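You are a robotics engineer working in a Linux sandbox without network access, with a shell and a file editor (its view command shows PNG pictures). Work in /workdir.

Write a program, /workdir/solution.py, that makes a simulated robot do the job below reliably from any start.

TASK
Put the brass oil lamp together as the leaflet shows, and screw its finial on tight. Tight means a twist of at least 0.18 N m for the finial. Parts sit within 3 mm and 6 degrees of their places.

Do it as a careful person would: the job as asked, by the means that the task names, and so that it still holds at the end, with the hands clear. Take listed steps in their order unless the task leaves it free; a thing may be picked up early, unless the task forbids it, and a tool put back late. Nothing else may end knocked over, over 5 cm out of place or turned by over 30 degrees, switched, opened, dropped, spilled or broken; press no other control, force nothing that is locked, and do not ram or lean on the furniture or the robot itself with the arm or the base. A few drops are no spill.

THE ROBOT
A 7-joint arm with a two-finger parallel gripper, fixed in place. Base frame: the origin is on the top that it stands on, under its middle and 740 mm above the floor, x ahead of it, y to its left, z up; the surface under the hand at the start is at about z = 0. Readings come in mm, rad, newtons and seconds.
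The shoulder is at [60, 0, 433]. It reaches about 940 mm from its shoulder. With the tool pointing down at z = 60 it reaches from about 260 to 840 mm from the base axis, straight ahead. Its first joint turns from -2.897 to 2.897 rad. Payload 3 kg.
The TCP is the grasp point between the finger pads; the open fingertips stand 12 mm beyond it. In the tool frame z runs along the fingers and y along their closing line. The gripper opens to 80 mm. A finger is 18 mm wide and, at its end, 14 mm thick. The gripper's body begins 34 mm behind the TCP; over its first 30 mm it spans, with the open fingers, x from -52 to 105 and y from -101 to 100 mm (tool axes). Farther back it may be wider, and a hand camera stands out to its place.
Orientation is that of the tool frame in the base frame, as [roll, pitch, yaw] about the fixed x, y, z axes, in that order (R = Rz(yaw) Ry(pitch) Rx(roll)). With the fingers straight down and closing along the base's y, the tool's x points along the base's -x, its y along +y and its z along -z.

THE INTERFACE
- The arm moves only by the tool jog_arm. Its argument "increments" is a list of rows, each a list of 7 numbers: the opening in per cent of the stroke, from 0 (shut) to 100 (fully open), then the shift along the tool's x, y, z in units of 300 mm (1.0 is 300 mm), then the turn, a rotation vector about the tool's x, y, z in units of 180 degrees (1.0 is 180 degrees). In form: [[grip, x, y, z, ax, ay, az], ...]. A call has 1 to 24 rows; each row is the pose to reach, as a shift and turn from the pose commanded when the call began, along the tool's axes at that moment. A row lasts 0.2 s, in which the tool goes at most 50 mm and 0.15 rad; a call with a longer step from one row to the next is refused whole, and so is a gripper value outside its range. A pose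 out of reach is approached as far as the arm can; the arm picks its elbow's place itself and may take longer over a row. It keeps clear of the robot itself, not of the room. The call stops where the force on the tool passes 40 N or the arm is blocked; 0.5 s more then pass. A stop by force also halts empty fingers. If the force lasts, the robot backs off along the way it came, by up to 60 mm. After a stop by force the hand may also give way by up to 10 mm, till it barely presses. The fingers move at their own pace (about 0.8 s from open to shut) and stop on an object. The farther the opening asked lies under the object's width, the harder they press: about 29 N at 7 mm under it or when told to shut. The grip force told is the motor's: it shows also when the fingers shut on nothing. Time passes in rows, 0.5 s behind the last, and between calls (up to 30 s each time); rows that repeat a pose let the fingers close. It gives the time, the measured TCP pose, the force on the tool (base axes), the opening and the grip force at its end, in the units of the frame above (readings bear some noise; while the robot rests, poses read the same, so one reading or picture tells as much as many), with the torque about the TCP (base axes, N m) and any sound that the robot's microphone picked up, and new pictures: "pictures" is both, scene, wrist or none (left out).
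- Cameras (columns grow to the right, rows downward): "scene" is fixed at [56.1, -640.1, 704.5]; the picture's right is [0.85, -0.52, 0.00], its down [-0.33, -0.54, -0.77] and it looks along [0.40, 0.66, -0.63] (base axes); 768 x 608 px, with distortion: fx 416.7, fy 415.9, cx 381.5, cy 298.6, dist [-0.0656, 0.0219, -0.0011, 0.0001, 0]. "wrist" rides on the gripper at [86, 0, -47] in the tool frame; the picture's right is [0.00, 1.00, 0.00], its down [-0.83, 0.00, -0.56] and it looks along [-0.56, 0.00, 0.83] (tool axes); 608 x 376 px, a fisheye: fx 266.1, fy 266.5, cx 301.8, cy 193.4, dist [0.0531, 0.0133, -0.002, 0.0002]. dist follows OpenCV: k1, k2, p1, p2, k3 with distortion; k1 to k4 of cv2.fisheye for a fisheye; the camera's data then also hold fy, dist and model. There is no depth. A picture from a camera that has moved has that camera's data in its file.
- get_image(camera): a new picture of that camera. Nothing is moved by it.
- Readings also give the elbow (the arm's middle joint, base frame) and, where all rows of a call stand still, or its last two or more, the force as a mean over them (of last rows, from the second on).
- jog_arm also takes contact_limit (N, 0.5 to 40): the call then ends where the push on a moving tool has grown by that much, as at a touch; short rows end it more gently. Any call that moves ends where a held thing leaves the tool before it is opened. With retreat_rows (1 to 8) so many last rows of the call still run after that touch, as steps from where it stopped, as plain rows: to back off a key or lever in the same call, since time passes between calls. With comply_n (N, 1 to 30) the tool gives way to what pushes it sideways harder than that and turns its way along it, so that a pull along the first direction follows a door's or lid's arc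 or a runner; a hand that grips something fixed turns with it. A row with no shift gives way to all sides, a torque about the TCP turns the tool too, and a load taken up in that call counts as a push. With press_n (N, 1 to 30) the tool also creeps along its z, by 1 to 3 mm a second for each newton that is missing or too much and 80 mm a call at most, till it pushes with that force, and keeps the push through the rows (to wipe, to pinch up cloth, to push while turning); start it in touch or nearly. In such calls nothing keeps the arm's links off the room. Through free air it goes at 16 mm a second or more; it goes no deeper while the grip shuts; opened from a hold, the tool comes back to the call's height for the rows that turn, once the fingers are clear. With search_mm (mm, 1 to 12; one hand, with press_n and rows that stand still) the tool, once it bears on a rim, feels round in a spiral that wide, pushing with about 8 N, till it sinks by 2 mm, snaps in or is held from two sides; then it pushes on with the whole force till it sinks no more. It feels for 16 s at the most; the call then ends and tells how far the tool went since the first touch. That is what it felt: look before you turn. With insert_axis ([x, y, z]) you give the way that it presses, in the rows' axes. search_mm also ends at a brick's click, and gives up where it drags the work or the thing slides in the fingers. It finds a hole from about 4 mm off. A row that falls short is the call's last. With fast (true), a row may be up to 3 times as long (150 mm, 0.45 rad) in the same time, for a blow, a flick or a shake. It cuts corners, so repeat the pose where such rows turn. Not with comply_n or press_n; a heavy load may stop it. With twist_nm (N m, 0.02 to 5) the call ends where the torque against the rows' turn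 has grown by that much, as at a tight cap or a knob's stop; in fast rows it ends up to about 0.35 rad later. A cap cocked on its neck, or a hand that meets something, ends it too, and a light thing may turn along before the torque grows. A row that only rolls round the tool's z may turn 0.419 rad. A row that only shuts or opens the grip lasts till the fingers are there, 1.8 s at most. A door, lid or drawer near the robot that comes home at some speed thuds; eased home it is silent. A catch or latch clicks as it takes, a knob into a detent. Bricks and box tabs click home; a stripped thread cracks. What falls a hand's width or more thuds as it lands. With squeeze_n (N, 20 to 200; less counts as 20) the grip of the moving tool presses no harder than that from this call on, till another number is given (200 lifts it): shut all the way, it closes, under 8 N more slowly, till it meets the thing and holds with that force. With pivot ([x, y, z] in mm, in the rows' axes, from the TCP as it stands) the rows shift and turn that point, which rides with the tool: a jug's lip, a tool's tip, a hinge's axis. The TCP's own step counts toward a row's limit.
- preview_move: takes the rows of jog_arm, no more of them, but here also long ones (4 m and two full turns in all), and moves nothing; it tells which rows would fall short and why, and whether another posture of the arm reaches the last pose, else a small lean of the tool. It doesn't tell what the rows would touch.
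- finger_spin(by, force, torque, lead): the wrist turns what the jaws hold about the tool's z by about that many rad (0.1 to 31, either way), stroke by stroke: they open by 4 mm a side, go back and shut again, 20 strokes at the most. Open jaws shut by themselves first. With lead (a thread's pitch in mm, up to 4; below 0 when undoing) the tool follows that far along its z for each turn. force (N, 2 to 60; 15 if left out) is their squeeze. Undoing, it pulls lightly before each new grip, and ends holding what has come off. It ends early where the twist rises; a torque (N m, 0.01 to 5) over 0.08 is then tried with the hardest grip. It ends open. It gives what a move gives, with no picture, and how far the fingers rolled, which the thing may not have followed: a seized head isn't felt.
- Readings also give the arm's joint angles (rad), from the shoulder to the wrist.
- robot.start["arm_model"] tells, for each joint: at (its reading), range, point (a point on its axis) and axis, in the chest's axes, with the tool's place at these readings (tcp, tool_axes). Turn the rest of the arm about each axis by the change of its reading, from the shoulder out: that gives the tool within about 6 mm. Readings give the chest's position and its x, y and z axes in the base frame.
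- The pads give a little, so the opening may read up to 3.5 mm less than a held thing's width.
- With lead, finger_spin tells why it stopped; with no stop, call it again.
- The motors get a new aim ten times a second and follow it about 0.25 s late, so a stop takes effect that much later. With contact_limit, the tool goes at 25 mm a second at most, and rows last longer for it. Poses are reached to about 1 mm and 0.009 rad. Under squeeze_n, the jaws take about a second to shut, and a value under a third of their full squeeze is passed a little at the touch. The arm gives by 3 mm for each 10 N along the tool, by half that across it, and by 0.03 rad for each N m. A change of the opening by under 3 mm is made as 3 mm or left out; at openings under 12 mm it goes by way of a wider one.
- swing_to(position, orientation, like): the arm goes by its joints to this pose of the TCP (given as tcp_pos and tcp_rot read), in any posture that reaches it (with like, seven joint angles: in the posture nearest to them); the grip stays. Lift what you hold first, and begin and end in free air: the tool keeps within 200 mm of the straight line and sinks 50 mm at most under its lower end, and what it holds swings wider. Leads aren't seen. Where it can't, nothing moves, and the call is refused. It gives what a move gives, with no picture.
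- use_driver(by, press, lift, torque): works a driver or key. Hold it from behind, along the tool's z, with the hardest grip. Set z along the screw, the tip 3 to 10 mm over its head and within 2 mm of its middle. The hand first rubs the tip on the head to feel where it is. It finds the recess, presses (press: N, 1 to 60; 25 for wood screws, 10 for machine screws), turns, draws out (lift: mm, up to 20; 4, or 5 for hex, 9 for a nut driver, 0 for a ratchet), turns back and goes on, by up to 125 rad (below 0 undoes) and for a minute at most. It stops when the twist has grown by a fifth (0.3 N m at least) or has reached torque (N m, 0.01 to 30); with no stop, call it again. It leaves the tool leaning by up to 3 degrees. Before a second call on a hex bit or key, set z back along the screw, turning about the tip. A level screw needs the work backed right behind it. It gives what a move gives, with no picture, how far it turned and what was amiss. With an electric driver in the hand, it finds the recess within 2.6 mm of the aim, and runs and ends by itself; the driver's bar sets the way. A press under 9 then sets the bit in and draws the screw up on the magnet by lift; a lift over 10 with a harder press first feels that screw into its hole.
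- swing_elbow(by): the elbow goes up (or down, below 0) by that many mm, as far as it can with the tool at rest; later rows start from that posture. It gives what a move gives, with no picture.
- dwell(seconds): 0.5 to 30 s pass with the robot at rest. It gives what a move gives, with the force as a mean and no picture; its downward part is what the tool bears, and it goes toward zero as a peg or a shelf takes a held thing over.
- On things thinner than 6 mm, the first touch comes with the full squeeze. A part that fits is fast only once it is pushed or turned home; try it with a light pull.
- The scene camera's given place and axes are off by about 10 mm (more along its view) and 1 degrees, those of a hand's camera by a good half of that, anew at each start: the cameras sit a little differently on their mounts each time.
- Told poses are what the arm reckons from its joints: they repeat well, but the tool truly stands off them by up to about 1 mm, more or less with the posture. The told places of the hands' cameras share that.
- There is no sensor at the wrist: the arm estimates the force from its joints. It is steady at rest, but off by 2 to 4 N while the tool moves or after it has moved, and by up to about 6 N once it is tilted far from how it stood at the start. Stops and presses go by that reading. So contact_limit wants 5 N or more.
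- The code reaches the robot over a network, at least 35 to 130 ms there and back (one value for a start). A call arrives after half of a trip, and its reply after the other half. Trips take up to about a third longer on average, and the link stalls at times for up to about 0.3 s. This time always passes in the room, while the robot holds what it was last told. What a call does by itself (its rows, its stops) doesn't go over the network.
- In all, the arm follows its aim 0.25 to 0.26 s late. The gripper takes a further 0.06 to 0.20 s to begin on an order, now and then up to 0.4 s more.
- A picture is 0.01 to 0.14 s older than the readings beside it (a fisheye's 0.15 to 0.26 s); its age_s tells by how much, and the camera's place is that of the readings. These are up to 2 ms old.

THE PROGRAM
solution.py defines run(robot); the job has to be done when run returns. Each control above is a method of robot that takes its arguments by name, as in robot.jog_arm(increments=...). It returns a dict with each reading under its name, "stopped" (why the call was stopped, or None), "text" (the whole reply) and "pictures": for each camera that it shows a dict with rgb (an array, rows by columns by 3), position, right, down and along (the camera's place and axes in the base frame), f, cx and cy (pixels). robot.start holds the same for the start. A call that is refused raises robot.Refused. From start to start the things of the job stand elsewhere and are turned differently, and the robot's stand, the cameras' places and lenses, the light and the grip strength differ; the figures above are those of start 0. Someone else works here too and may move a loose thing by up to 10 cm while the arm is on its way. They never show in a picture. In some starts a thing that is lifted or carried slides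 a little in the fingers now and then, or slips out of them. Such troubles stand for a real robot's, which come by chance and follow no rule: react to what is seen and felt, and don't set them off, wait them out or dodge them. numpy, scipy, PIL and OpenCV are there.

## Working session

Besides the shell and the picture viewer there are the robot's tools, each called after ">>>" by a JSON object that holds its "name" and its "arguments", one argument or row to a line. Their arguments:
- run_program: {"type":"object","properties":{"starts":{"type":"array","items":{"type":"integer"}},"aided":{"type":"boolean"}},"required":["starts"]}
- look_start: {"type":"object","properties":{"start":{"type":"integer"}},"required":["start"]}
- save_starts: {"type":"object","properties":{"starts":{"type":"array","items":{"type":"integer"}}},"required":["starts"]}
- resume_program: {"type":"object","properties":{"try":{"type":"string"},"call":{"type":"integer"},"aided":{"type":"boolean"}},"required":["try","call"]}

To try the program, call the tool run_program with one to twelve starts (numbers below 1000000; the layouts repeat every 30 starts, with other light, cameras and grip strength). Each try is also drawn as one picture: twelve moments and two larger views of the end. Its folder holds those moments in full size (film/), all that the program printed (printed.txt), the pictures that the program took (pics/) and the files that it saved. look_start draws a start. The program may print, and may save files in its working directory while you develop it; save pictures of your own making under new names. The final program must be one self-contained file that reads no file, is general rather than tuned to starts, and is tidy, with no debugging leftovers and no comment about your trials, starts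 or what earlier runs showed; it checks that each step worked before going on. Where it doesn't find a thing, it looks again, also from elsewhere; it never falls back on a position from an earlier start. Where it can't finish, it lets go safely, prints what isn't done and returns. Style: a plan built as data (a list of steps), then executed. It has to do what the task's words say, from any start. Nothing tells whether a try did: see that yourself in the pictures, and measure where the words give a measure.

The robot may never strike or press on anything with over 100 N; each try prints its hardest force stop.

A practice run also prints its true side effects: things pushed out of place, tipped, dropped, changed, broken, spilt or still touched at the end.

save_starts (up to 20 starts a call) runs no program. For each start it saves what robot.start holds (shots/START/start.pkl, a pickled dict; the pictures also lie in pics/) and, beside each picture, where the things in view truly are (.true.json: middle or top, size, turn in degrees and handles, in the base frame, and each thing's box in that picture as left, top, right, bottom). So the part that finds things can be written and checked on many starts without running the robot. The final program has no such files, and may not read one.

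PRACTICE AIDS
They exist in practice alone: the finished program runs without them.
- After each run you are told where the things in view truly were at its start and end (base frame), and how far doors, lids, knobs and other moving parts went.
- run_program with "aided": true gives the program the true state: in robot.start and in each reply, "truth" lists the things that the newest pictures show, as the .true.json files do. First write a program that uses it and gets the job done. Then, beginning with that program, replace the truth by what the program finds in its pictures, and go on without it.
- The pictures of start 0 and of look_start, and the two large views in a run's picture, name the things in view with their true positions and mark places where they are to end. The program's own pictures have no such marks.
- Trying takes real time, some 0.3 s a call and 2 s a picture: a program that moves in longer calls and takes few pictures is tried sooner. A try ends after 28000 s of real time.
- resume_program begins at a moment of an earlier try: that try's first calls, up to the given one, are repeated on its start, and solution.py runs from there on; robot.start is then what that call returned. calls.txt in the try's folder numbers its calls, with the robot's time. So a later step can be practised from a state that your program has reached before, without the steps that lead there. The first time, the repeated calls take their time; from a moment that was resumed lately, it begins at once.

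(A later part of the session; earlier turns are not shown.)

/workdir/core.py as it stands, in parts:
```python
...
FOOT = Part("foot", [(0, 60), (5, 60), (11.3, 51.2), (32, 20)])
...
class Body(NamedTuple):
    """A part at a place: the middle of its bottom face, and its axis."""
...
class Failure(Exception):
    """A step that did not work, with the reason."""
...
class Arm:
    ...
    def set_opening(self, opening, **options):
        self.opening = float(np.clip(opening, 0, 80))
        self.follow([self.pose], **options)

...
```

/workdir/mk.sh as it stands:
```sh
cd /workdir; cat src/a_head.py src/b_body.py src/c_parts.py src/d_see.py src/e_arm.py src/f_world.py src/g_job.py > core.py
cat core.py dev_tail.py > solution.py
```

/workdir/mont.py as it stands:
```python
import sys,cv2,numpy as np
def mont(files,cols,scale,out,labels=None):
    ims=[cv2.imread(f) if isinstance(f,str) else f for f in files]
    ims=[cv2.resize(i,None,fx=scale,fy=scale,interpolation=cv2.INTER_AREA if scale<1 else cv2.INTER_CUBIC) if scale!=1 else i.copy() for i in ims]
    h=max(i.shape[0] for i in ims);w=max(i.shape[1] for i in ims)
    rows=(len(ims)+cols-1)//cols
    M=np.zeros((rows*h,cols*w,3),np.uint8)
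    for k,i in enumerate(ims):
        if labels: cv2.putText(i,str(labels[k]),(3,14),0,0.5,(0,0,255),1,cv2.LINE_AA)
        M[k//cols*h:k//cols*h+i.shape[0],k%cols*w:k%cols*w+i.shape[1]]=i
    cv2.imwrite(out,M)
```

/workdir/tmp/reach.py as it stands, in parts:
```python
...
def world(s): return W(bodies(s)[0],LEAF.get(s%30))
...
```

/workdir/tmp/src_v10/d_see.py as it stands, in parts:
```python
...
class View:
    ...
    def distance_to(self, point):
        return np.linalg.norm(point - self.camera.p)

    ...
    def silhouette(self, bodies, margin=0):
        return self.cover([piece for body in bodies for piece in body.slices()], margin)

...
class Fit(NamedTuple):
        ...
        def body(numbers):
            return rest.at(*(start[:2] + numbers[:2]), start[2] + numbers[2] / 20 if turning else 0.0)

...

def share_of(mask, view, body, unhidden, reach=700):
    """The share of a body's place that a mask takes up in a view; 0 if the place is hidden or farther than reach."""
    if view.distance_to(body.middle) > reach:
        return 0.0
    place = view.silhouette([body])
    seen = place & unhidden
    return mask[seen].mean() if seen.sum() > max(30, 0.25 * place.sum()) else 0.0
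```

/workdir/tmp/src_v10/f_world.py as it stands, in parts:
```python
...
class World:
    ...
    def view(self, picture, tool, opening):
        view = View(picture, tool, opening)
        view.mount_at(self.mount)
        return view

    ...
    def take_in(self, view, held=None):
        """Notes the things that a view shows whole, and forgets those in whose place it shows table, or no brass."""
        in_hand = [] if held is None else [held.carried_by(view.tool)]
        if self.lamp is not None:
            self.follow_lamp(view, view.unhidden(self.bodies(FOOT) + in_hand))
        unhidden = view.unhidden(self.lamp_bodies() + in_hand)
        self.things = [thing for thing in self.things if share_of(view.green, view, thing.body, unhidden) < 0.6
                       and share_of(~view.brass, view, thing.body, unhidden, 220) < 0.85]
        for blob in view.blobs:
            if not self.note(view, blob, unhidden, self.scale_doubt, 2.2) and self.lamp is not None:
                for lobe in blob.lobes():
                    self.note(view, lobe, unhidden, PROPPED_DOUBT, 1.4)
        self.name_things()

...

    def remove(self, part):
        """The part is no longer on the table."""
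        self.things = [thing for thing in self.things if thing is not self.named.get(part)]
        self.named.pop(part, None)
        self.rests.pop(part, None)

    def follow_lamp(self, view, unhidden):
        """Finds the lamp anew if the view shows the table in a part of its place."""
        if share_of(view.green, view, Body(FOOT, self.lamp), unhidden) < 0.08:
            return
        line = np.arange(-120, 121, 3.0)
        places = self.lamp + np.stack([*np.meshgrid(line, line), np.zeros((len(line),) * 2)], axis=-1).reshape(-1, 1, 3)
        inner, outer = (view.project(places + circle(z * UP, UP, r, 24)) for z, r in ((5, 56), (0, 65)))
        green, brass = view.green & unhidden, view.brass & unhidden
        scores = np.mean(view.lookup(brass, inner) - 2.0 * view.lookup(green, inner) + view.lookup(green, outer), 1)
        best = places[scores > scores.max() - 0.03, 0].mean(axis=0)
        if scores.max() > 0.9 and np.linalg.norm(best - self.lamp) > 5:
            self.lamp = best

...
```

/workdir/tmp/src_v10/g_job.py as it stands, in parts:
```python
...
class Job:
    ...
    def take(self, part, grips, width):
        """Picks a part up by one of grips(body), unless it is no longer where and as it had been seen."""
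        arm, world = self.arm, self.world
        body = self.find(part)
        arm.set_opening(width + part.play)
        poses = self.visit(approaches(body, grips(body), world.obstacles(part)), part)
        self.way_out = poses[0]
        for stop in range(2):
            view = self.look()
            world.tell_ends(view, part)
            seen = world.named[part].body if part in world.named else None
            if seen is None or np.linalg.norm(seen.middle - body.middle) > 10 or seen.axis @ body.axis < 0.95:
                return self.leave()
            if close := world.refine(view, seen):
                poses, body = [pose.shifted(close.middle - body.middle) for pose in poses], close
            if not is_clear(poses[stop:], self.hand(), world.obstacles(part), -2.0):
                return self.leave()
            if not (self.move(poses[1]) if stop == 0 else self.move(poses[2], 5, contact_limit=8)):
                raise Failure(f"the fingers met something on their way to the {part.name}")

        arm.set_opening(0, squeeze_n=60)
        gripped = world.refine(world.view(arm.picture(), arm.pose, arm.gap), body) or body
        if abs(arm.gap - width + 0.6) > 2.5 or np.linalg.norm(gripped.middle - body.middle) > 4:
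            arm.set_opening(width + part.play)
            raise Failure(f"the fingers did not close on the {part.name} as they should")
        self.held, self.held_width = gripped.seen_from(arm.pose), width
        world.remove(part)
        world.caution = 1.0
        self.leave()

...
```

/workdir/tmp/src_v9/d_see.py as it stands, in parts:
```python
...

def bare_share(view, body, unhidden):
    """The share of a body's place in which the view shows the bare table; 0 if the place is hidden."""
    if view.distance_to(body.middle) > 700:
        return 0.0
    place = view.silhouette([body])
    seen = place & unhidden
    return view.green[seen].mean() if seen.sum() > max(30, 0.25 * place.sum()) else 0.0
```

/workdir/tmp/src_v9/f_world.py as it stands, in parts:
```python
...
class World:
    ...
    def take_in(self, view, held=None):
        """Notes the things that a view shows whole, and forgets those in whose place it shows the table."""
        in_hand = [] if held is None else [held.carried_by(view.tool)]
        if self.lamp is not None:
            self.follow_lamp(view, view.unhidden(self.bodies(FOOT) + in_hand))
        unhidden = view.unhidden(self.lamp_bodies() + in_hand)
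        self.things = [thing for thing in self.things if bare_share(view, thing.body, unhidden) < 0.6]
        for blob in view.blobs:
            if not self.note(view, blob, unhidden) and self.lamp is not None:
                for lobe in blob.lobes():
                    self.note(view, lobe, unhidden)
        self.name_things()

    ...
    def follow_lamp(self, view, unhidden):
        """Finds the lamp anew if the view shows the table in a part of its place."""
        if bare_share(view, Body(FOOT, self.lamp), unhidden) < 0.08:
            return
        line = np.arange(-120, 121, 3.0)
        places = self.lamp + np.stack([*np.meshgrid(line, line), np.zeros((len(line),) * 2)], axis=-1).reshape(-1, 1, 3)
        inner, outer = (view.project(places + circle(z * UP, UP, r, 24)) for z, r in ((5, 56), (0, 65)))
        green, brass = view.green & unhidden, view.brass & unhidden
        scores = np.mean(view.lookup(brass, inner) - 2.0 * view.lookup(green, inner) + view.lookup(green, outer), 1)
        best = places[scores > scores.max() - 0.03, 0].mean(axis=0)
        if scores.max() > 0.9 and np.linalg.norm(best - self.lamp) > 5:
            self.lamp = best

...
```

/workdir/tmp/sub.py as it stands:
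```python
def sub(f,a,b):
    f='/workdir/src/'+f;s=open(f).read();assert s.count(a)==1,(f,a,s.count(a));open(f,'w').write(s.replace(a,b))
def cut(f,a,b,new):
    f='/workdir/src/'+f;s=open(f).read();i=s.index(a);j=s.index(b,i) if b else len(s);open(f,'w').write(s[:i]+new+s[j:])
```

>>> {"name": "run_program", "arguments": {
  "starts": [402,403,404,405,406,407,408,409,410,411,412,413]
}}

```text
start 402: the program ran to its end; ended at 732 s after 328 calls; force stops 0; side effects: none; picture: runs/047_start402/film.png
truly, at the start (base frame, mm): lamp foot middle [476.0, 79.0, 103.0], turned -153.0 degrees; bell piece middle [280.0, -8.0, 9.0], turned -168.0 degrees; vase piece middle [731.0, 270.0, 15.0], turned -6.0 degrees; disc piece middle [322.0, -103.0, 6.0], turned -146.0 degrees; spool piece middle [566.0, 196.0, 12.0], turned -32.0 degrees; large oil dish middle [168.0, -223.0, 13.0], turned -146.0 degrees; ball piece middle [527.0, 289.0, 10.0], turned 103.0 degrees; small oil dish middle [312.0, 131.0, 11.0], turned -60.0 degrees; cone piece middle [373.0, -21.0, 6.0], turned 38.0 degrees; finial middle [338.0, 323.0, 14.0], turned -177.0 degrees
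truly, at the end (base frame, mm): lamp foot middle [476.0, 79.0, 103.0], turned -153.0 degrees; bell piece middle [476.0, 78.0, 41.0], turned -158.0 degrees; vase piece middle [476.0, 78.0, 65.0], turned -77.0 degrees; disc piece middle [476.0, 79.0, 86.0], turned -116.0 degrees; large oil dish middle [475.0, 79.0, 129.0], turned -77.0 degrees; ball piece middle [476.0, 79.0, 152.0], turned 35.0 degrees; small oil dish middle [476.0, 79.0, 173.0], turned -101.0 degrees; cone piece middle [476.0, 79.0, 190.0], turned 98.0 degrees; finial middle [476.0, 79.0, 218.0], turned -141.0 degrees; leaflet middle [678.0, -82.0, 133.0], turned -138.0 degrees
The lamp is put together and its finial is tight.

start 403: the program ran to its end; ended at 772 s after 332 calls; force stops 0; side effects: none; picture: runs/047_start403/film.png
truly, at the start (base frame, mm): lamp foot middle [385.0, 160.0, 103.0], turned 104.0 degrees; bell piece middle [292.0, 46.0, 9.0], turned -132.0 degrees; vase piece middle [544.0, 333.0, 15.0], turned 83.0 degrees; disc piece middle [358.0, -18.0, 6.0], turned -153.0 degrees; spool piece middle [661.0, 253.0, 12.0], turned 114.0 degrees; large oil dish middle [219.0, -175.0, 13.0], turned -124.0 degrees; ball piece middle [522.0, 432.0, 10.0], turned -142.0 degrees; small oil dish middle [595.0, 149.0, 11.0], turned 116.0 degrees; cone piece middle [461.0, 49.0, 6.0], turned -167.0 degrees; finial middle [676.0, 186.0, 14.0], turned -41.0 degrees
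truly, at the end (base frame, mm): lamp foot middle [385.0, 160.0, 103.0], turned 103.0 degrees; bell piece middle [384.0, 160.0, 41.0], turned -113.0 degrees; vase piece middle [385.0, 160.0, 65.0], turned 13.0 degrees; disc piece middle [384.0, 160.0, 86.0], turned -123.0 degrees; large oil dish middle [384.0, 160.0, 129.0], turned -55.0 degrees; ball piece middle [385.0, 160.0, 152.0], turned 127.0 degrees; small oil dish middle [385.0, 160.0, 173.0], turned 56.0 degrees; cone piece middle [385.0, 160.0, 190.0], turned -128.0 degrees; finial middle [385.0, 160.0, 218.0], turned 32.0 degrees; leaflet middle [645.0, -61.0, 133.0], turned -134.0 degrees
The lamp is put together and its finial is tight.

start 404: the program ran to its end; ended at 735 s after 347 calls; force stops 0; side effects: none; picture: runs/047_start404/film.png
truly, at the start (base frame, mm): lamp foot middle [665.0, 275.0, 103.0], turned -74.0 degrees; bell piece middle [285.0, 53.0, 9.0], turned -133.0 degrees; vase piece middle [673.0, 100.0, 15.0], turned -123.0 degrees; disc piece middle [199.0, -169.0, 6.0], turned 44.0 degrees; spool piece middle [602.0, 148.0, 12.0], turned 105.0 degrees; large oil dish middle [478.0, -29.0, 13.0], turned 65.0 degrees; ball piece middle [400.0, 265.0, 10.0], turned -114.0 degrees; small oil dish middle [414.0, 97.0, 11.0], turned -177.0 degrees; cone piece middle [359.0, -101.0, 6.0], turned -105.0 degrees; finial middle [554.0, 95.0, 14.0], turned -60.0 degrees
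truly, at the end (base frame, mm): lamp foot middle [665.0, 275.0, 103.0], turned -74.0 degrees; bell piece middle [665.0, 275.0, 41.0], turned 167.0 degrees; vase piece middle [665.0, 275.0, 65.0], turned -22.0 degrees; disc piece middle [665.0, 275.0, 86.0], turned -156.0 degrees; spool piece middle [665.0, 275.0, 104.0], turned 84.0 degrees; large oil dish middle [665.0, 275.0, 129.0], turned 105.0 degrees; ball piece middle [665.0, 275.0, 152.0], turned -135.0 degrees; small oil dish middle [665.0, 275.0, 173.0], turned -137.0 degrees; cone piece middle [665.0, 275.0, 190.0], turned -6.0 degrees; finial middle [665.0, 275.0, 218.0], turned 30.0 degrees; leaflet middle [774.0, -28.0, 133.0], turned -139.0 degrees
The lamp is put together and its finial is tight.

start 405: the program ran to its end; ended at 732 s after 321 calls; force stops 0; side effects: none; picture: runs/047_start405/film.png
truly, at the start (base frame, mm): lamp foot middle [527.0, 131.0, 103.0], turned 48.0 degrees; bell piece middle [297.0, 161.0, 9.0], turned -139.0 degrees; vase piece middle [592.0, 248.0, 15.0], turned 121.0 degrees; disc piece middle [217.0, -110.0, 6.0], turned -4.0 degrees; spool piece middle [477.0, 41.0, 12.0], turned 169.0 degrees; large oil dish middle [412.0, -54.0, 13.0], turned 130.0 degrees; ball piece middle [412.0, 76.0, 10.0], turned 124.0 degrees; small oil dish middle [691.0, 233.0, 11.0], turned 37.0 degrees; cone piece middle [325.0, -115.0, 6.0], turned 151.0 degrees; finial middle [753.0, 309.0, 14.0], turned -62.0 degrees; leaflet middle [735.0, -20.0, 133.0], turned -132.0 degrees
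truly, at the end (base frame, mm): lamp foot middle [527.0, 131.0, 103.0], turned 48.0 degrees; bell piece middle [527.0, 132.0, 41.0], turned -159.0 degrees; vase piece middle [527.0, 131.0, 65.0], turned 80.0 degrees; disc piece middle [527.0, 131.0, 86.0], turned 46.0 degrees; spool piece middle [527.0, 131.0, 104.0], turned -160.0 degrees; large oil dish middle [527.0, 131.0, 129.0], turned 139.0 degrees; ball piece middle [526.0, 131.0, 152.0], turned -177.0 degrees; small oil dish middle [527.0, 132.0, 173.0], turned -23.0 degrees; cone piece middle [527.0, 131.0, 190.0], turned -170.0 degrees; finial middle [527.0, 131.0, 218.0], turned 37.0 degrees; leaflet middle [735.0, -20.0, 133.0], turned -132.0 degrees
The lamp is put together and its finial is tight.

start 406: the program ran to its end; ended at 1933 s after 1223 calls; force stops 0; side effects: none; picture: runs/047_start406/film.png
truly, at the start (base frame, mm): lamp foot middle [302.0, 389.0, 103.0], turned -68.0 degrees; bell piece middle [263.0, 133.0, 9.0], turned -123.0 degrees; vase piece middle [695.0, 367.0, 15.0], turned -39.0 degrees; disc piece middle [333.0, 11.0, 6.0], turned -90.0 degrees; spool piece middle [325.0, 102.0, 12.0], turned -177.0 degrees; large oil dish middle [438.0, 250.0, 13.0], turned 114.0 degrees; ball piece middle [544.0, 406.0, 10.0], turned -172.0 degrees; small oil dish middle [602.0, 263.0, 11.0], turned 46.0 degrees; cone piece middle [239.0, 275.0, 6.0], turned 81.0 degrees; finial middle [477.0, 387.0, 14.0], turned -12.0 degrees; leaflet middle [601.0, 18.0, 133.0], turned -137.0 degrees
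truly, at the end (base frame, mm): lamp foot middle [302.0, 389.0, 103.0], turned -68.0 degrees; bell piece middle [302.0, 390.0, 41.0], turned -93.0 degrees; vase piece middle [302.0, 390.0, 65.0], turned -59.0 degrees; disc piece middle [302.0, 389.0, 86.0], turned -84.0 degrees; large oil dish middle [302.0, 389.0, 129.0], turned 114.0 degrees; ball piece middle [302.0, 389.0, 152.0], turned -109.0 degrees; small oil dish middle [302.0, 389.0, 173.0], turned 14.0 degrees; cone piece middle [239.0, 275.0, 6.0], turned 81.0 degrees; finial middle [477.0, 387.0, 14.0], turned -12.0 degrees; leaflet middle [601.0, 18.0, 133.0], turned -137.0 degrees
put the cone on the rod: the cone could not be picked up
put the cone on the rod: the cone could not be picked up
put the cone on the rod: the cone could not be picked up
put the cone on the rod: the cone could not be picked up
put the cone on the rod: the cone could not be picked up
put the cone on the rod: the cone could not be picked up
put the cone on the rod: the cone could not be picked up
put the cone on the rod: the cone could not be picked up
Stopped: a step did not work in 8 attempts. Not done: put the cone on the rod; start the finial on its thread; screw the finial tight

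start 407: the program ran to its end; ended at 773 s after 335 calls; force stops 0; side effects: none; picture: runs/047_start407/film.png
truly, at the start (base frame, mm): lamp foot middle [408.0, -19.0, 103.0], turned 139.0 degrees; bell piece middle [203.0, -44.0, 9.0], turned -164.0 degrees; vase piece middle [669.0, 350.0, 15.0], turned -80.0 degrees; disc piece middle [265.0, 129.0, 6.0], turned 102.0 degrees; spool piece middle [352.0, 72.0, 12.0], turned 137.0 degrees; large oil dish middle [327.0, -147.0, 13.0], turned 118.0 degrees; ball piece middle [397.0, 182.0, 10.0], turned -48.0 degrees; small oil dish middle [682.0, 81.0, 11.0], turned -117.0 degrees; cone piece middle [245.0, -282.0, 6.0], turned -61.0 degrees; finial middle [587.0, 16.0, 14.0], turned -97.0 degrees; leaflet middle [562.0, -234.0, 133.0], turned -132.0 degrees
truly, at the end (base frame, mm): lamp foot middle [406.0, -17.0, 103.0], turned 135.0 degrees; bell piece middle [406.0, -16.0, 41.0], turned -128.0 degrees; vase piece middle [406.0, -17.0, 65.0], turned 134.0 degrees; disc piece middle [406.0, -17.0, 86.0], turned 58.0 degrees; spool piece middle [406.0, -17.0, 104.0], turned 82.0 degrees; large oil dish middle [406.0, -17.0, 129.0], turned 124.0 degrees; ball piece middle [406.0, -17.0, 152.0], turned -132.0 degrees; small oil dish middle [406.0, -17.0, 173.0], turned 149.0 degrees; cone piece middle [406.0, -17.0, 190.0], turned -6.0 degrees; finial middle [406.0, -17.0, 218.0], turned -135.0 degrees; leaflet middle [562.0, -234.0, 133.0], turned -132.0 degrees
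The lamp is put together and its finial is tight.

start 408: the program ran to its end; ended at 841 s after 396 calls; force stops 0; side effects: none; picture: runs/047_start408/film.png
truly, at the start (base frame, mm): lamp foot middle [198.0, 420.0, 103.0], turned -14.0 degrees; bell piece middle [372.0, 228.0, 9.0], turned -114.0 degrees; vase piece middle [440.0, 646.0, 15.0], turned 100.0 degrees; disc piece middle [260.0, -15.0, 6.0], turned -29.0 degrees; spool piece middle [452.0, 456.0, 12.0], turned 154.0 degrees; large oil dish middle [285.0, 123.0, 13.0], turned 155.0 degrees; ball piece middle [398.0, 533.0, 10.0], turned -45.0 degrees; small oil dish middle [368.0, 381.0, 11.0], turned 154.0 degrees; cone piece middle [263.0, 262.0, 6.0], turned 116.0 degrees; finial middle [476.0, 373.0, 14.0], turned -114.0 degrees; leaflet middle [559.0, 101.0, 133.0], turned -136.0 degrees
truly, at the end (base frame, mm): lamp foot middle [198.0, 420.0, 103.0], turned -14.0 degrees; bell piece middle [198.0, 421.0, 41.0], turned -104.0 degrees; vase piece middle [198.0, 421.0, 65.0], turned 20.0 degrees; disc piece middle [199.0, 421.0, 86.0], turned 31.0 degrees; large oil dish middle [199.0, 420.0, 129.0], turned -165.0 degrees; ball piece middle [199.0, 421.0, 152.0], turned 5.0 degrees; small oil dish middle [199.0, 420.0, 173.0], turned 154.0 degrees; cone piece middle [199.0, 420.0, 190.0], turned 146.0 degrees; finial middle [198.0, 420.0, 218.0], turned 13.0 degrees
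put the disc on the rod: the disc slipped out of the fingers
put the ball on the rod: the ball slipped out of the fingers
The lamp is put together and its finial is tight.

start 409: the program ran to its end; ended at 1057 s after 506 calls; force stops 0; side effects: none; picture: runs/047_start409/film.png
truly, at the start (base frame, mm): lamp foot middle [280.0, 494.0, 103.0], turned -138.0 degrees; bell piece middle [190.0, 368.0, 9.0], turned -107.0 degrees; vase piece middle [7.0, 757.0, 15.0], turned 130.0 degrees; disc piece middle [68.0, 460.0, 6.0], turned 21.0 degrees; spool piece middle [49.0, 565.0, 12.0], turned -86.0 degrees; large oil dish middle [301.0, 270.0, 13.0], turned 89.0 degrees; ball piece middle [112.0, 576.0, 10.0], turned -112.0 degrees; small oil dish middle [222.0, 773.0, 11.0], turned 31.0 degrees; cone piece middle [453.0, 230.0, 6.0], turned 106.0 degrees; finial middle [155.0, 468.0, 14.0], turned -85.0 degrees; leaflet middle [511.0, 545.0, 133.0], turned -89.0 degrees
truly, at the end (base frame, mm): lamp foot middle [280.0, 494.0, 103.0], turned -138.0 degrees; bell piece middle [280.0, 495.0, 41.0], turned -79.0 degrees; vase piece middle [279.0, 495.0, 65.0], turned 26.0 degrees; disc piece middle [279.0, 494.0, 86.0], turned -10.0 degrees; spool piece middle [280.0, 495.0, 104.0], turned -127.0 degrees; large oil dish middle [279.0, 494.0, 129.0], turned 90.0 degrees; ball piece middle [280.0, 494.0, 152.0], turned -153.0 degrees; small oil dish middle [279.0, 494.0, 173.0], turned 43.0 degrees; cone piece middle [279.0, 494.0, 190.0], turned 167.0 degrees; finial middle [280.0, 494.0, 218.0], turned 16.0 degrees; leaflet middle [511.0, 545.0, 133.0], turned -89.0 degrees
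put the bell on the rod: the bell slipped out of the fingers
put the small dish on the rod: the small dish slipped out of the fingers
put the small dish on the rod: the small dish slipped out of the fingers
put the cone on the rod: the cone slipped out of the fingers
put the cone on the rod: the cone slipped out of the fingers
start the finial on its thread: the finial slipped out of the fingers
The lamp is put together and its finial is tight.

start 410: the program ran to its end; ended at 722 s after 331 calls; force stops 0; side effects: none; picture: runs/047_start410/film.png
truly, at the start (base frame, mm): lamp foot middle [497.0, 265.0, 103.0], turned 86.0 degrees; bell piece middle [338.0, 32.0, 9.0], turned -116.0 degrees; vase piece middle [660.0, 232.0, 15.0], turned 125.0 degrees; disc piece middle [470.0, -182.0, 6.0], turned 145.0 degrees; spool piece middle [363.0, 219.0, 12.0], turned -15.0 degrees; large oil dish middle [480.0, -21.0, 13.0], turned 167.0 degrees; ball piece middle [579.0, 386.0, 10.0], turned 64.0 degrees; small oil dish middle [701.0, 155.0, 11.0], turned 45.0 degrees; cone piece middle [391.0, -167.0, 6.0], turned -173.0 degrees; finial middle [577.0, 125.0, 14.0], turned 48.0 degrees; leaflet middle [723.0, -67.0, 133.0], turned -129.0 degrees
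truly, at the end (base frame, mm): lamp foot middle [497.0, 265.0, 103.0], turned 86.0 degrees; bell piece middle [496.0, 265.0, 41.0], turned -95.0 degrees; vase piece middle [497.0, 265.0, 65.0], turned 104.0 degrees; disc piece middle [496.0, 265.0, 86.0], turned -115.0 degrees; spool piece middle [497.0, 265.0, 104.0], turned -54.0 degrees; large oil dish middle [497.0, 264.0, 129.0], turned 167.0 degrees; ball piece middle [497.0, 265.0, 152.0], turned 24.0 degrees; small oil dish middle [497.0, 265.0, 173.0], turned -15.0 degrees; cone piece middle [496.0, 265.0, 190.0], turned -143.0 degrees; finial middle [497.0, 265.0, 218.0], turned -54.0 degrees; leaflet middle [723.0, -67.0, 133.0], turned -129.0 degrees
The lamp is put together and its finial is tight.

start 411: the program ran to its end; ended at 854 s after 391 calls; force stops 0; side effects: none; picture: runs/047_start411/film.png
truly, at the start (base frame, mm): lamp foot middle [435.0, 177.0, 103.0], turned -51.0 degrees; bell piece middle [333.0, -25.0, 9.0], turned -132.0 degrees; vase piece middle [488.0, 291.0, 15.0], turned 133.0 degrees; disc piece middle [309.0, -182.0, 6.0], turned 33.0 degrees; spool piece middle [406.0, 51.0, 12.0], turned -136.0 degrees; large oil dish middle [497.0, -21.0, 13.0], turned 117.0 degrees; ball piece middle [557.0, 283.0, 10.0], turned -131.0 degrees; small oil dish middle [648.0, 107.0, 11.0], turned 109.0 degrees; cone piece middle [399.0, -103.0, 6.0], turned 139.0 degrees; finial middle [611.0, 191.0, 14.0], turned -148.0 degrees; leaflet middle [649.0, -158.0, 133.0], turned -133.0 degrees
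truly, at the end (base frame, mm): lamp foot middle [434.0, 177.0, 103.0], turned -51.0 degrees; bell piece middle [434.0, 178.0, 41.0], turned -76.0 degrees; vase piece middle [434.0, 177.0, 65.0], turned 73.0 degrees; disc piece middle [434.0, 178.0, 86.0], turned 118.0 degrees; large oil dish middle [434.0, 178.0, 129.0], turned 116.0 degrees; ball piece middle [435.0, 177.0, 152.0], turned 178.0 degrees; small oil dish middle [434.0, 178.0, 173.0], turned 79.0 degrees; cone piece middle [434.0, 178.0, 190.0], turned -5.0 degrees; finial middle [434.0, 177.0, 218.0], turned 21.0 degrees; leaflet middle [649.0, -158.0, 133.0], turned -133.0 degrees
put the disc on the rod: the disc slipped out of the fingers
put the spool on the rod: the spool slipped out of the fingers
put the cone on the rod: the cone slipped out of the fingers
The lamp is put together and its finial is tight.

start 412: the program ran to its end; ended at 392 s after 221 calls; force stops 0; side effects: none; picture: runs/047_start412/film.png
truly, at the start (base frame, mm): lamp foot middle [13.0, 663.0, 103.0], turned 165.0 degrees; bell piece middle [120.0, 255.0, 9.0], turned -113.0 degrees; vase piece middle [192.0, 502.0, 15.0], turned -163.0 degrees; disc piece middle [107.0, 426.0, 6.0], turned 124.0 degrees; spool piece middle [263.0, 638.0, 12.0], turned -178.0 degrees; large oil dish middle [230.0, 367.0, 13.0], turned -110.0 degrees; ball piece middle [294.0, 747.0, 10.0], turned 19.0 degrees; small oil dish middle [155.0, 660.0, 11.0], turned 133.0 degrees; cone piece middle [7.0, 370.0, 6.0], turned -146.0 degrees; finial middle [446.0, 615.0, 14.0], turned -165.0 degrees; leaflet middle [461.0, 335.0, 133.0], turned -92.0 degrees
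truly, at the end (base frame, mm): lamp foot middle [13.0, 663.0, 103.0], turned 165.0 degrees; bell piece middle [13.0, 663.0, 41.0], turned -173.0 degrees; disc piece middle [13.0, 663.0, 86.0], turned 33.0 degrees; spool piece middle [13.0, 663.0, 104.0], turned 33.0 degrees; large oil dish middle [260.0, 565.0, 13.0], turned 69.0 degrees; ball piece middle [294.0, 747.0, 10.0], turned 19.0 degrees; small oil dish middle [155.0, 660.0, 11.0], turned 133.0 degrees; cone piece middle [7.0, 370.0, 6.0], turned -146.0 degrees; finial middle [446.0, 615.0, 14.0], turned -165.0 degrees; leaflet middle [461.0, 335.0, 133.0], turned -92.0 degrees
put the large dish on the rod: the large dish slipped out of the fingers
put the large dish on the rod: the fingers met something on their way to the large dish
put the large dish on the rod: the fingers met something on their way to the large dish
put the large dish on the rod: the fingers met something on their way to the large dish
put the large dish on the rod: the fingers met something on their way to the large dish
put the large dish on the rod: the fingers met something on their way to the large dish
put the large dish on the rod: the fingers met something on their way to the large dish
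put the large dish on the rod: the fingers met something on their way to the large dish
Stopped: a step did not work in 8 attempts. Not done: put the large dish on the rod; put the ball on the rod; put the small dish on the rod; put the cone on the rod; start the finial on its thread; screw the finial tight

start 413: the program ran to its end; ended at 785 s after 365 calls; force stops 0; side effects: none; picture: runs/047_start413/film.png
truly, at the start (base frame, mm): lamp foot middle [453.0, 41.0, 103.0], turned 153.0 degrees; bell piece middle [258.0, -19.0, 9.0], turned -111.0 degrees; vase piece middle [635.0, 340.0, 15.0], turned 139.0 degrees; disc piece middle [388.0, -310.0, 6.0], turned 168.0 degrees; spool piece middle [456.0, 213.0, 12.0], turned 5.0 degrees; large oil dish middle [379.0, -103.0, 13.0], turned -132.0 degrees; ball piece middle [447.0, 374.0, 10.0], turned 80.0 degrees; small oil dish middle [595.0, 165.0, 11.0], turned 166.0 degrees; cone piece middle [327.0, -184.0, 6.0], turned -104.0 degrees; finial middle [760.0, 190.0, 14.0], turned -106.0 degrees
truly, at the end (base frame, mm): lamp foot middle [453.0, 41.0, 103.0], turned 153.0 degrees; bell piece middle [453.0, 40.0, 41.0], turned -91.0 degrees; vase piece middle [453.0, 41.0, 65.0], turned 58.0 degrees; disc piece middle [453.0, 40.0, 86.0], turned -112.0 degrees; large oil dish middle [453.0, 40.0, 129.0], turned 177.0 degrees; ball piece middle [453.0, 41.0, 152.0], turned -11.0 degrees; small oil dish middle [452.0, 41.0, 173.0], turned 96.0 degrees; cone piece middle [452.0, 41.0, 190.0], turned -54.0 degrees; finial middle [453.0, 41.0, 218.0], turned 132.0 degrees; leaflet middle [649.0, -94.0, 133.0], turned -132.0 degrees
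start the finial on its thread: the finial slipped out of the fingers
The lamp is put together and its finial is tight.
```

```bash
cd /workdir; ls runs/047_start406/pics | wc -l; ls runs/047_start406/pics | tail -4; ls runs/047_start412/pics | tail -4; sed -n '225,275p' runs/047_start406/calls.txt | cut -c1-170; cat runs/047_start406/pics/$(ls runs/047_start406/pics | grep json | tail -1) | head -c 900
```

```text
568
997_wrist.json
997_wrist.png
999_wrist.json
999_wrist.png
255_wrist.json
255_wrist.png
257_wrist.json
257_wrist.png
225 408.9 s swing_to
226 411.2 s swing_to
227 413.5 s swing_to
228 414.3 s jog_arm
229 415.6 s jog_arm
230 418.8 s swing_to
231 421.6 s swing_to
232 423.6 s swing_to
233 423.7 s preview_move
234 424.5 s jog_arm
235 426.4 s jog_arm
236 427.1 s jog_arm
237 428.8 s jog_arm
238 431.1 s swing_to
239 433.7 s swing_to
240 435.9 s swing_to
241 437.9 s swing_to
242 438.6 s jog_arm
243 439.9 s jog_arm
244 442.8 s swing_to
245 444.2 s swing_to
246 445.1 s swing_to
247 446.1 s swing_to
248 447.2 s swing_to
249 448.7 s swing_to
250 449.6 s swing_to
251 449.7 s preview_move
252 450.4 s jog_arm
253 452.4 s jog_arm
254 453.1 s jog_arm
255 455.0 s jog_arm
256 456.8 s swing_to
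257 458.0 s swing_to
258 459.1 s swing_to
259 459.9 s jog_arm
260 461.2 s jog_arm
261 463.4 s swing_to
262 464.9 s swing_to
263 464.9 s preview_move
264 465.7 s jog_arm
265 467.8 s jog_arm
266 468.6 s jog_arm
267 470.4 s jog_arm
268 471.9 s swing_to
269 473.3 s swing_to
270 474.3 s swing_to
271 475.2 s swing_to
272 476.1 s swing_to
273 477.4 s swing_to
274 478.2 s jog_arm
275 480.4 s swing_to
{"position": [250.2, 267.6, 138.1], "right": [0.4998, 0.8662, 0.0], "down": [0.8379, -0.4835, -0.2531], "along": [-0.2192, 0.1265, -0.9675], "f": 266.1, "cx": 301.8, "cy": 193.4, "fy": 266.5, "dist": [0.0531, 0.0133, -0.002, 0.0002], "model": "fisheye", "age_s": 0.197}
```

```bash
cd /workdir && cat > tmp/pp.py <<'EOF'
import sys,glob,re,json; sys.path.insert(0,'/workdir')
from mont import *
def pics(run): return sorted(glob.glob(f'runs/{run}/pics/*_wrist.png'),key=lambda f:int(f.split('/')[-1].split('_')[0]))
if __name__=='__main__':
    a=pics('047_start406');b=pics('047_start412')
    print([f.split('/')[-1][:-10] for f in a[40:62]],[f.split('/')[-1][:-10] for f in b[-26:]])
    sel=a[47:56]+b[-19:-13]
    mont(sel,3,1,'tmp/pp.png',[f[14:17]+' '+f.split('/')[-1][:-10] for f in sel])
EOF
python3 tmp/pp.py
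```

```text
['231', '233', '236', '240', '252', '258', '260', '265', '272', '274', '280', '291', '293', '298', '303', '306', '314', '316', '320', '322', '328', '334'] ['142', '145', '148', '155', '167', '173', '175', '178', '185', '187', '189', '192', '196', '198', '206', '208', '215', '217', '225', '227', '233', '235', '243', '245', '255', '257']
```

View /workdir/tmp/pp.png

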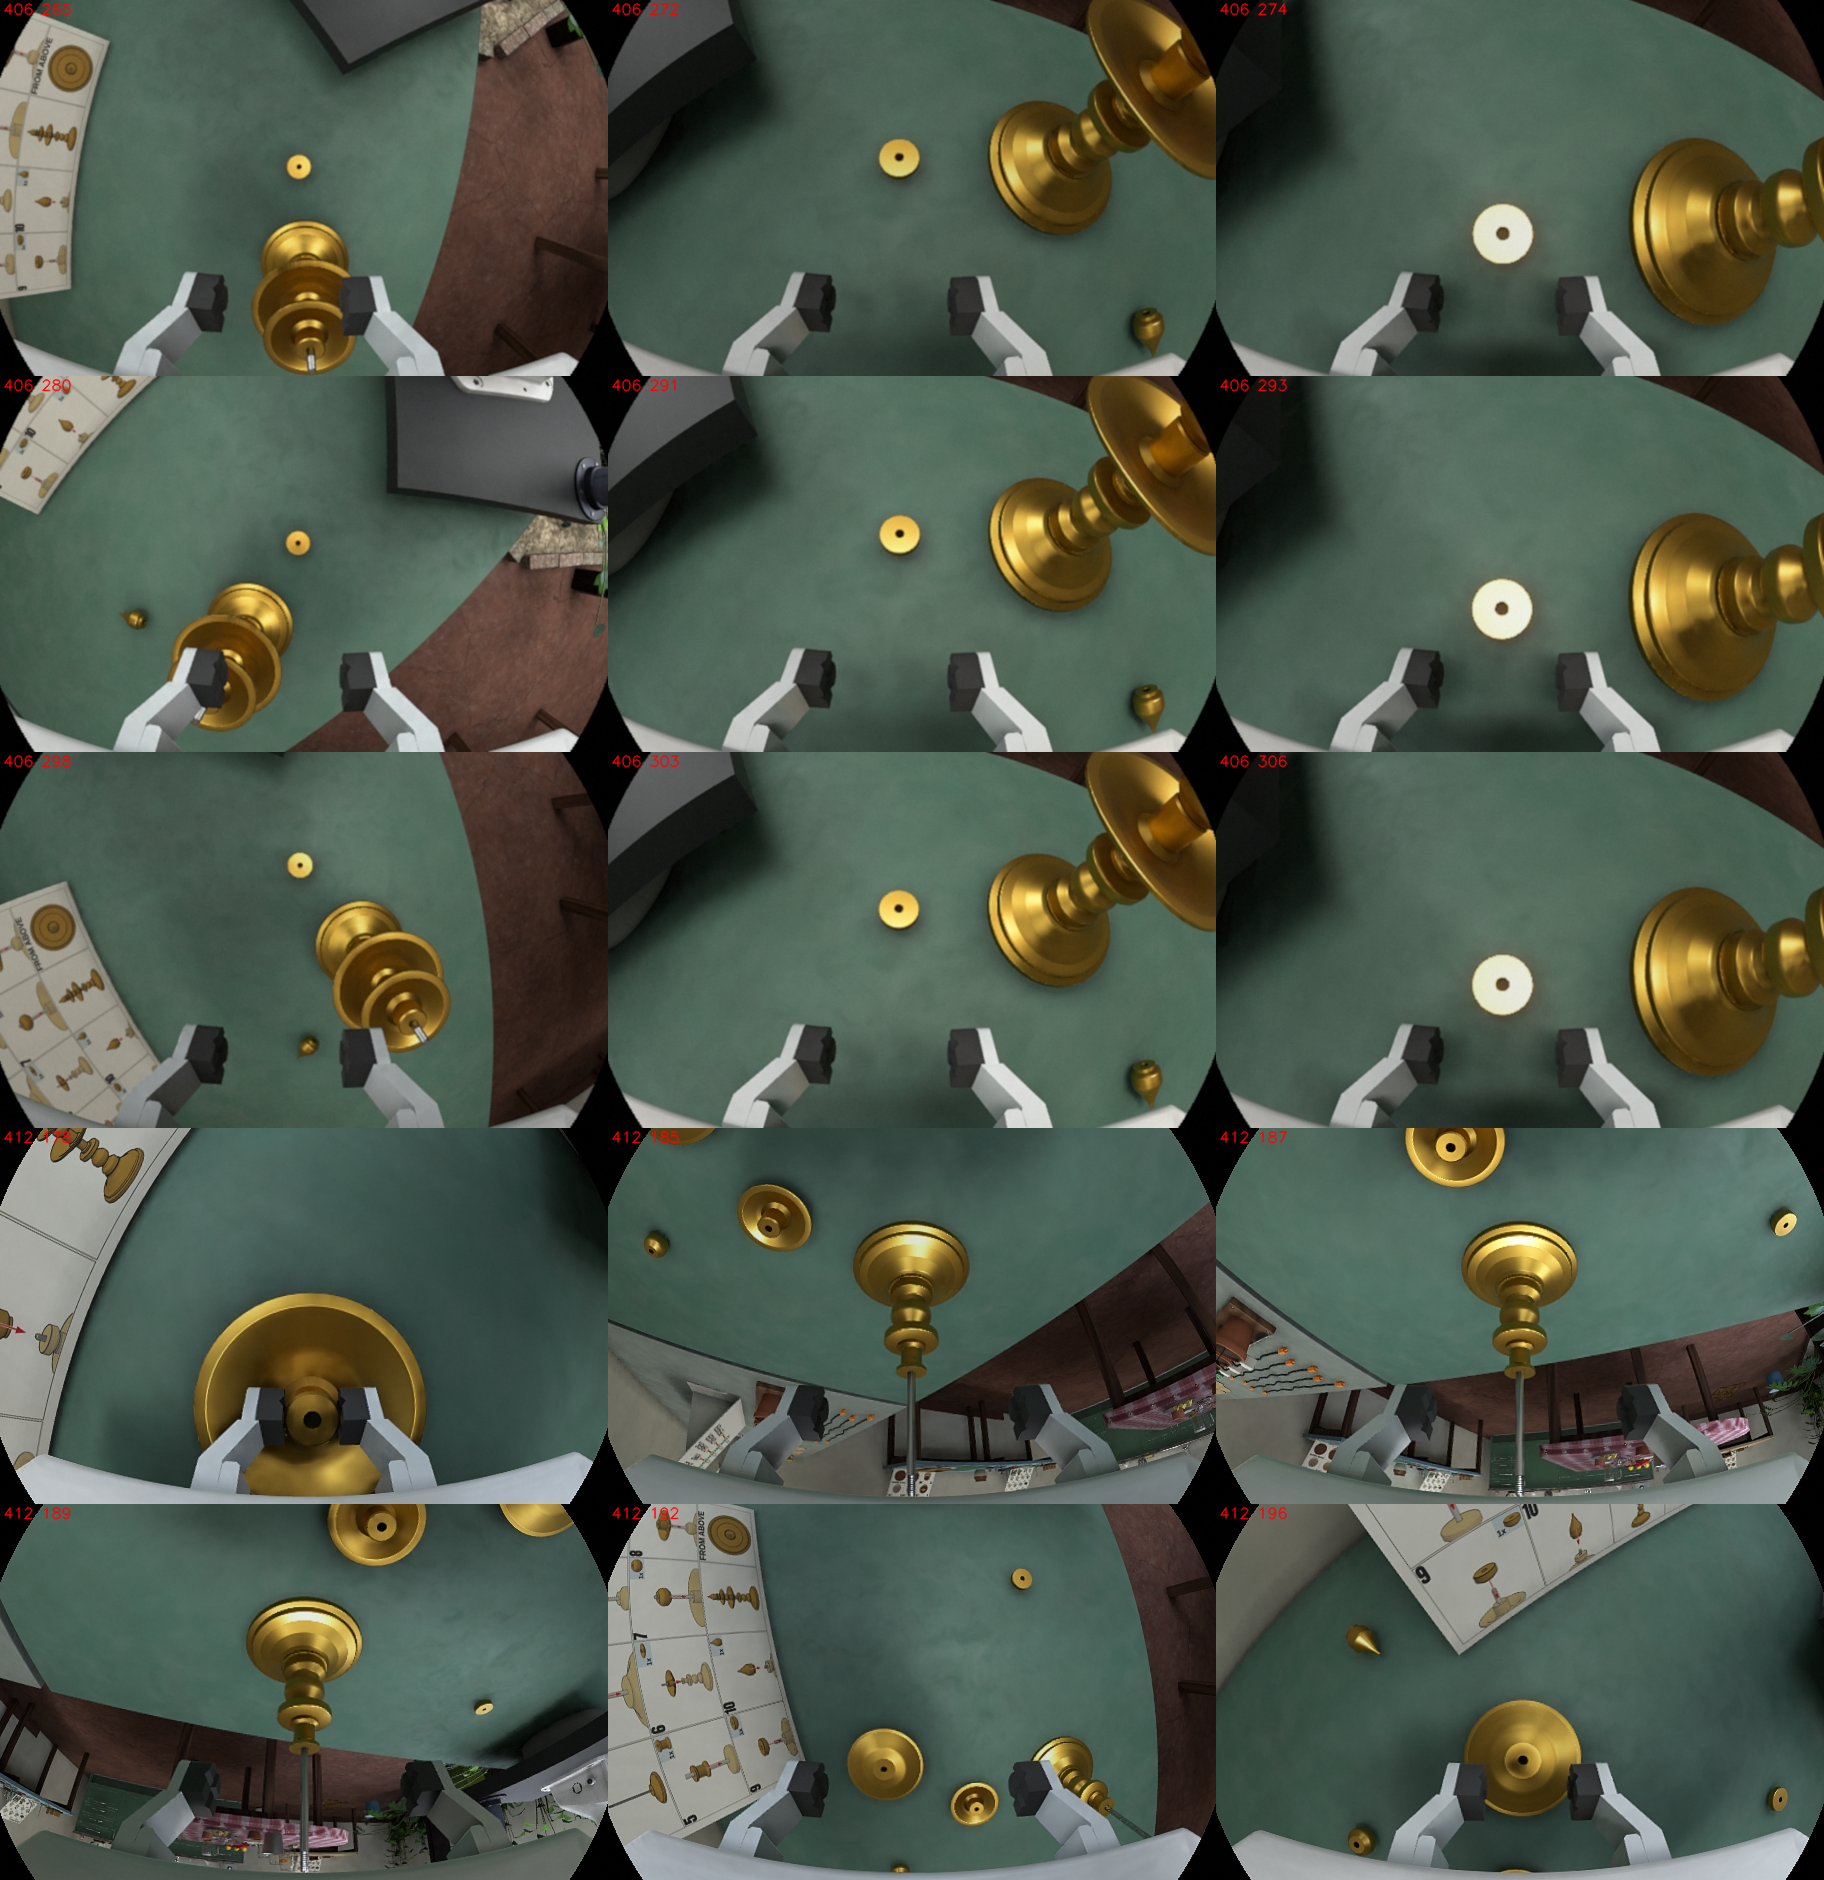

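```bash
cd /workdir && cat > tmp/e9.py <<'EOF'
import sys; sys.path.insert(0,'/workdir/tmp')
from sub import *
cut('d_see.py','def share_of(','',
'''def bare_share(view, body, unhidden):
    """The share of a body's place in which the view shows the bare table; 0 if the place is hidden."""
    if view.distance_to(body.middle) > 700:
        return 0.0
    place = view.silhouette([body])
    seen = place & unhidden
    return view.green[seen].mean() if seen.sum() > max(30, 0.25 * place.sum()) else 0.0
''')
sub('f_world.py','''and forgets those in whose place it shows table, or no brass."""''','''and forgets those in whose place it shows the table."""''')
sub('f_world.py','''        self.things = [thing for thing in self.things if share_of(view.green, view, thing.body, unhidden) < 0.6
                       and share_of(~view.brass, view, thing.body, unhidden, 220) < 0.85]
''','''        self.things = [thing for thing in self.things if bare_share(view, thing.body, unhidden) < 0.6]
''')
sub('f_world.py','share_of(view.green, view, Body(FOOT, self.lamp), unhidden)','bare_share(view, Body(FOOT, self.lamp), unhidden)')
sub('f_world.py','''    def remove(self, part):
        """The part is no longer on the table."""
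        self.things = [thing for thing in self.things if thing is not self.named.get(part)]
        self.named.pop(part, None)
''','''    def forget(self, part):
        """The part is not where it was thought to be."""
        self.things = [thing for thing in self.things if thing is not self.named.get(part)]
        self.named.pop(part, None)

    def remove(self, part):
        """The part is no longer on the table."""
        self.forget(part)
''')
sub('g_job.py','''            arm.set_opening(width + part.play)
            raise Failure(f"the fingers did not close''','''            if arm.gap < 5:
                world.forget(part)
            arm.set_opening(width + part.play)
            raise Failure(f"the fingers did not close''')
EOF
python3 tmp/e9.py; sh mk.sh; awk 'length>120' core.py; cp -r src tmp/src_v11; python3 - <<'EOF'
import sys; sys.path.insert(0,'/workdir')
from mont import *
P='runs/047_start412/pics/%s_wrist.png'
ims=[cv2.imread(P%k)[y:y+h,x:x+w] for k,x,y,w,h in (('192',210,200,140,120),('196',220,170,180,160),('198',160,150,300,226),('208',160,150,300,226))]
ims=[cv2.resize(i,None,fx=500/i.shape[1],fy=500/i.shape[1],interpolation=cv2.INTER_CUBIC) for i in ims]
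import glob
im=cv2.imread('runs/047_start406/pics/272_wrist.png')[0:200,408:608];ims.append(cv2.resize(im,(440,440),interpolation=cv2.INTER_CUBIC))
im=cv2.imread('runs/047_start412/pics/178_wrist.png')[0:120,20:170];ims.append(cv2.resize(im,(500,400),interpolation=cv2.INTER_CUBIC))
mont(ims,3,1,'tmp/pp.png')
EOF
sed -n '150,185p' runs/047_start412/calls.txt | tr '\n' ';'
```

```text
150 277.6 s jog_arm;151 279.0 s jog_arm;152 281.5 s swing_to;153 282.3 s jog_arm;154 284.9 s swing_to;155 285.7 s jog_arm;156 288.0 s swing_to;157 288.9 s jog_arm;158 293.0 s swing_to;159 293.8 s jog_arm;160 295.6 s jog_arm;161 298.4 s swing_to;162 298.5 s preview_move;163 299.3 s jog_arm;164 301.4 s jog_arm;165 302.2 s jog_arm;166 304.8 s jog_arm;167 306.8 s jog_arm;168 307.8 s jog_arm;169 311.1 s swing_to;170 312.9 s swing_to;171 313.0 s preview_move;172 313.9 s jog_arm;173 315.8 s jog_arm;174 316.6 s jog_arm;175 318.9 s jog_arm;176 320.9 s jog_arm;177 322.0 s jog_arm;178 325.3 s swing_to;179 325.4 s preview_move;180 326.2 s jog_arm;181 328.4 s jog_arm;182 329.2 s jog_arm;183 331.5 s jog_arm;184 333.5 s jog_arm;185 334.5 s jog_arm;
```

View /workdir/tmp/pp.png

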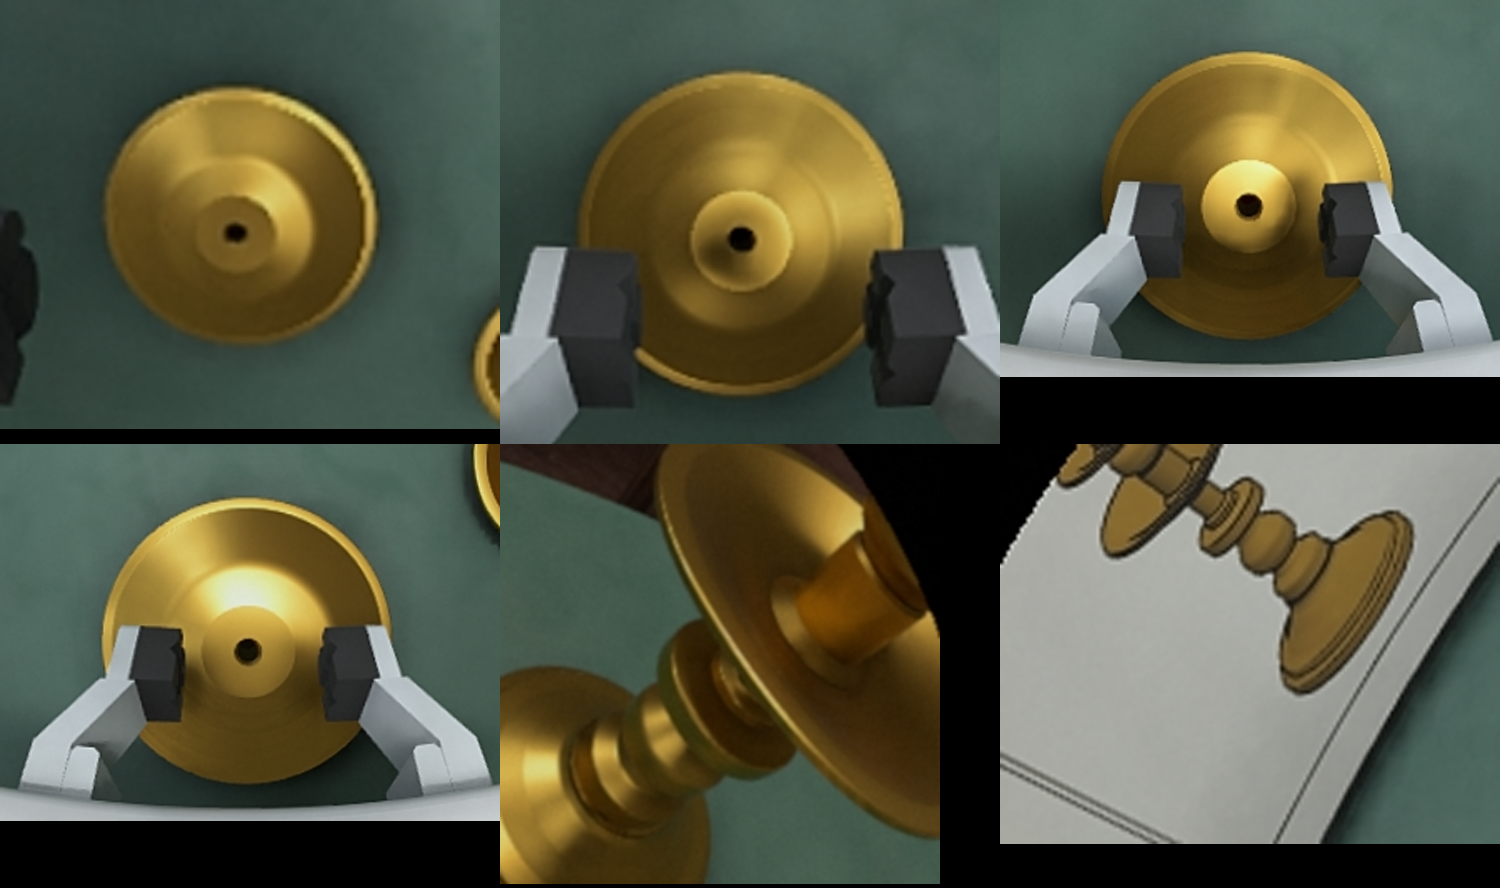

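```bash
cd /workdir && cp core.py solution.py && python3 -c "import ast;ast.parse(open('solution.py').read())" && grep -n "share_of\|\.doubt" solution.py; diff tmp/src_v10/f_world.py src/f_world.py | head -40
```

```text
79c79
<         """Notes the things that a view shows whole, and forgets those in whose place it shows table, or no brass."""
---
>         """Notes the things that a view shows whole, and forgets those in whose place it shows the table."""
84,85c84
<         self.things = [thing for thing in self.things if share_of(view.green, view, thing.body, unhidden) < 0.6
<                        and share_of(~view.brass, view, thing.body, unhidden, 220) < 0.85]
---
>         self.things = [thing for thing in self.things if bare_share(view, thing.body, unhidden) < 0.6]
130,131c129,130
<     def remove(self, part):
<         """The part is no longer on the table."""
---
>     def forget(self, part):
>         """The part is not where it was thought to be."""
133a133,136
> 
>     def remove(self, part):
>         """The part is no longer on the table."""
>         self.forget(part)
138c141
<         if share_of(view.green, view, Body(FOOT, self.lamp), unhidden) < 0.08:
---
>         if bare_share(view, Body(FOOT, self.lamp), unhidden) < 0.08:
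```

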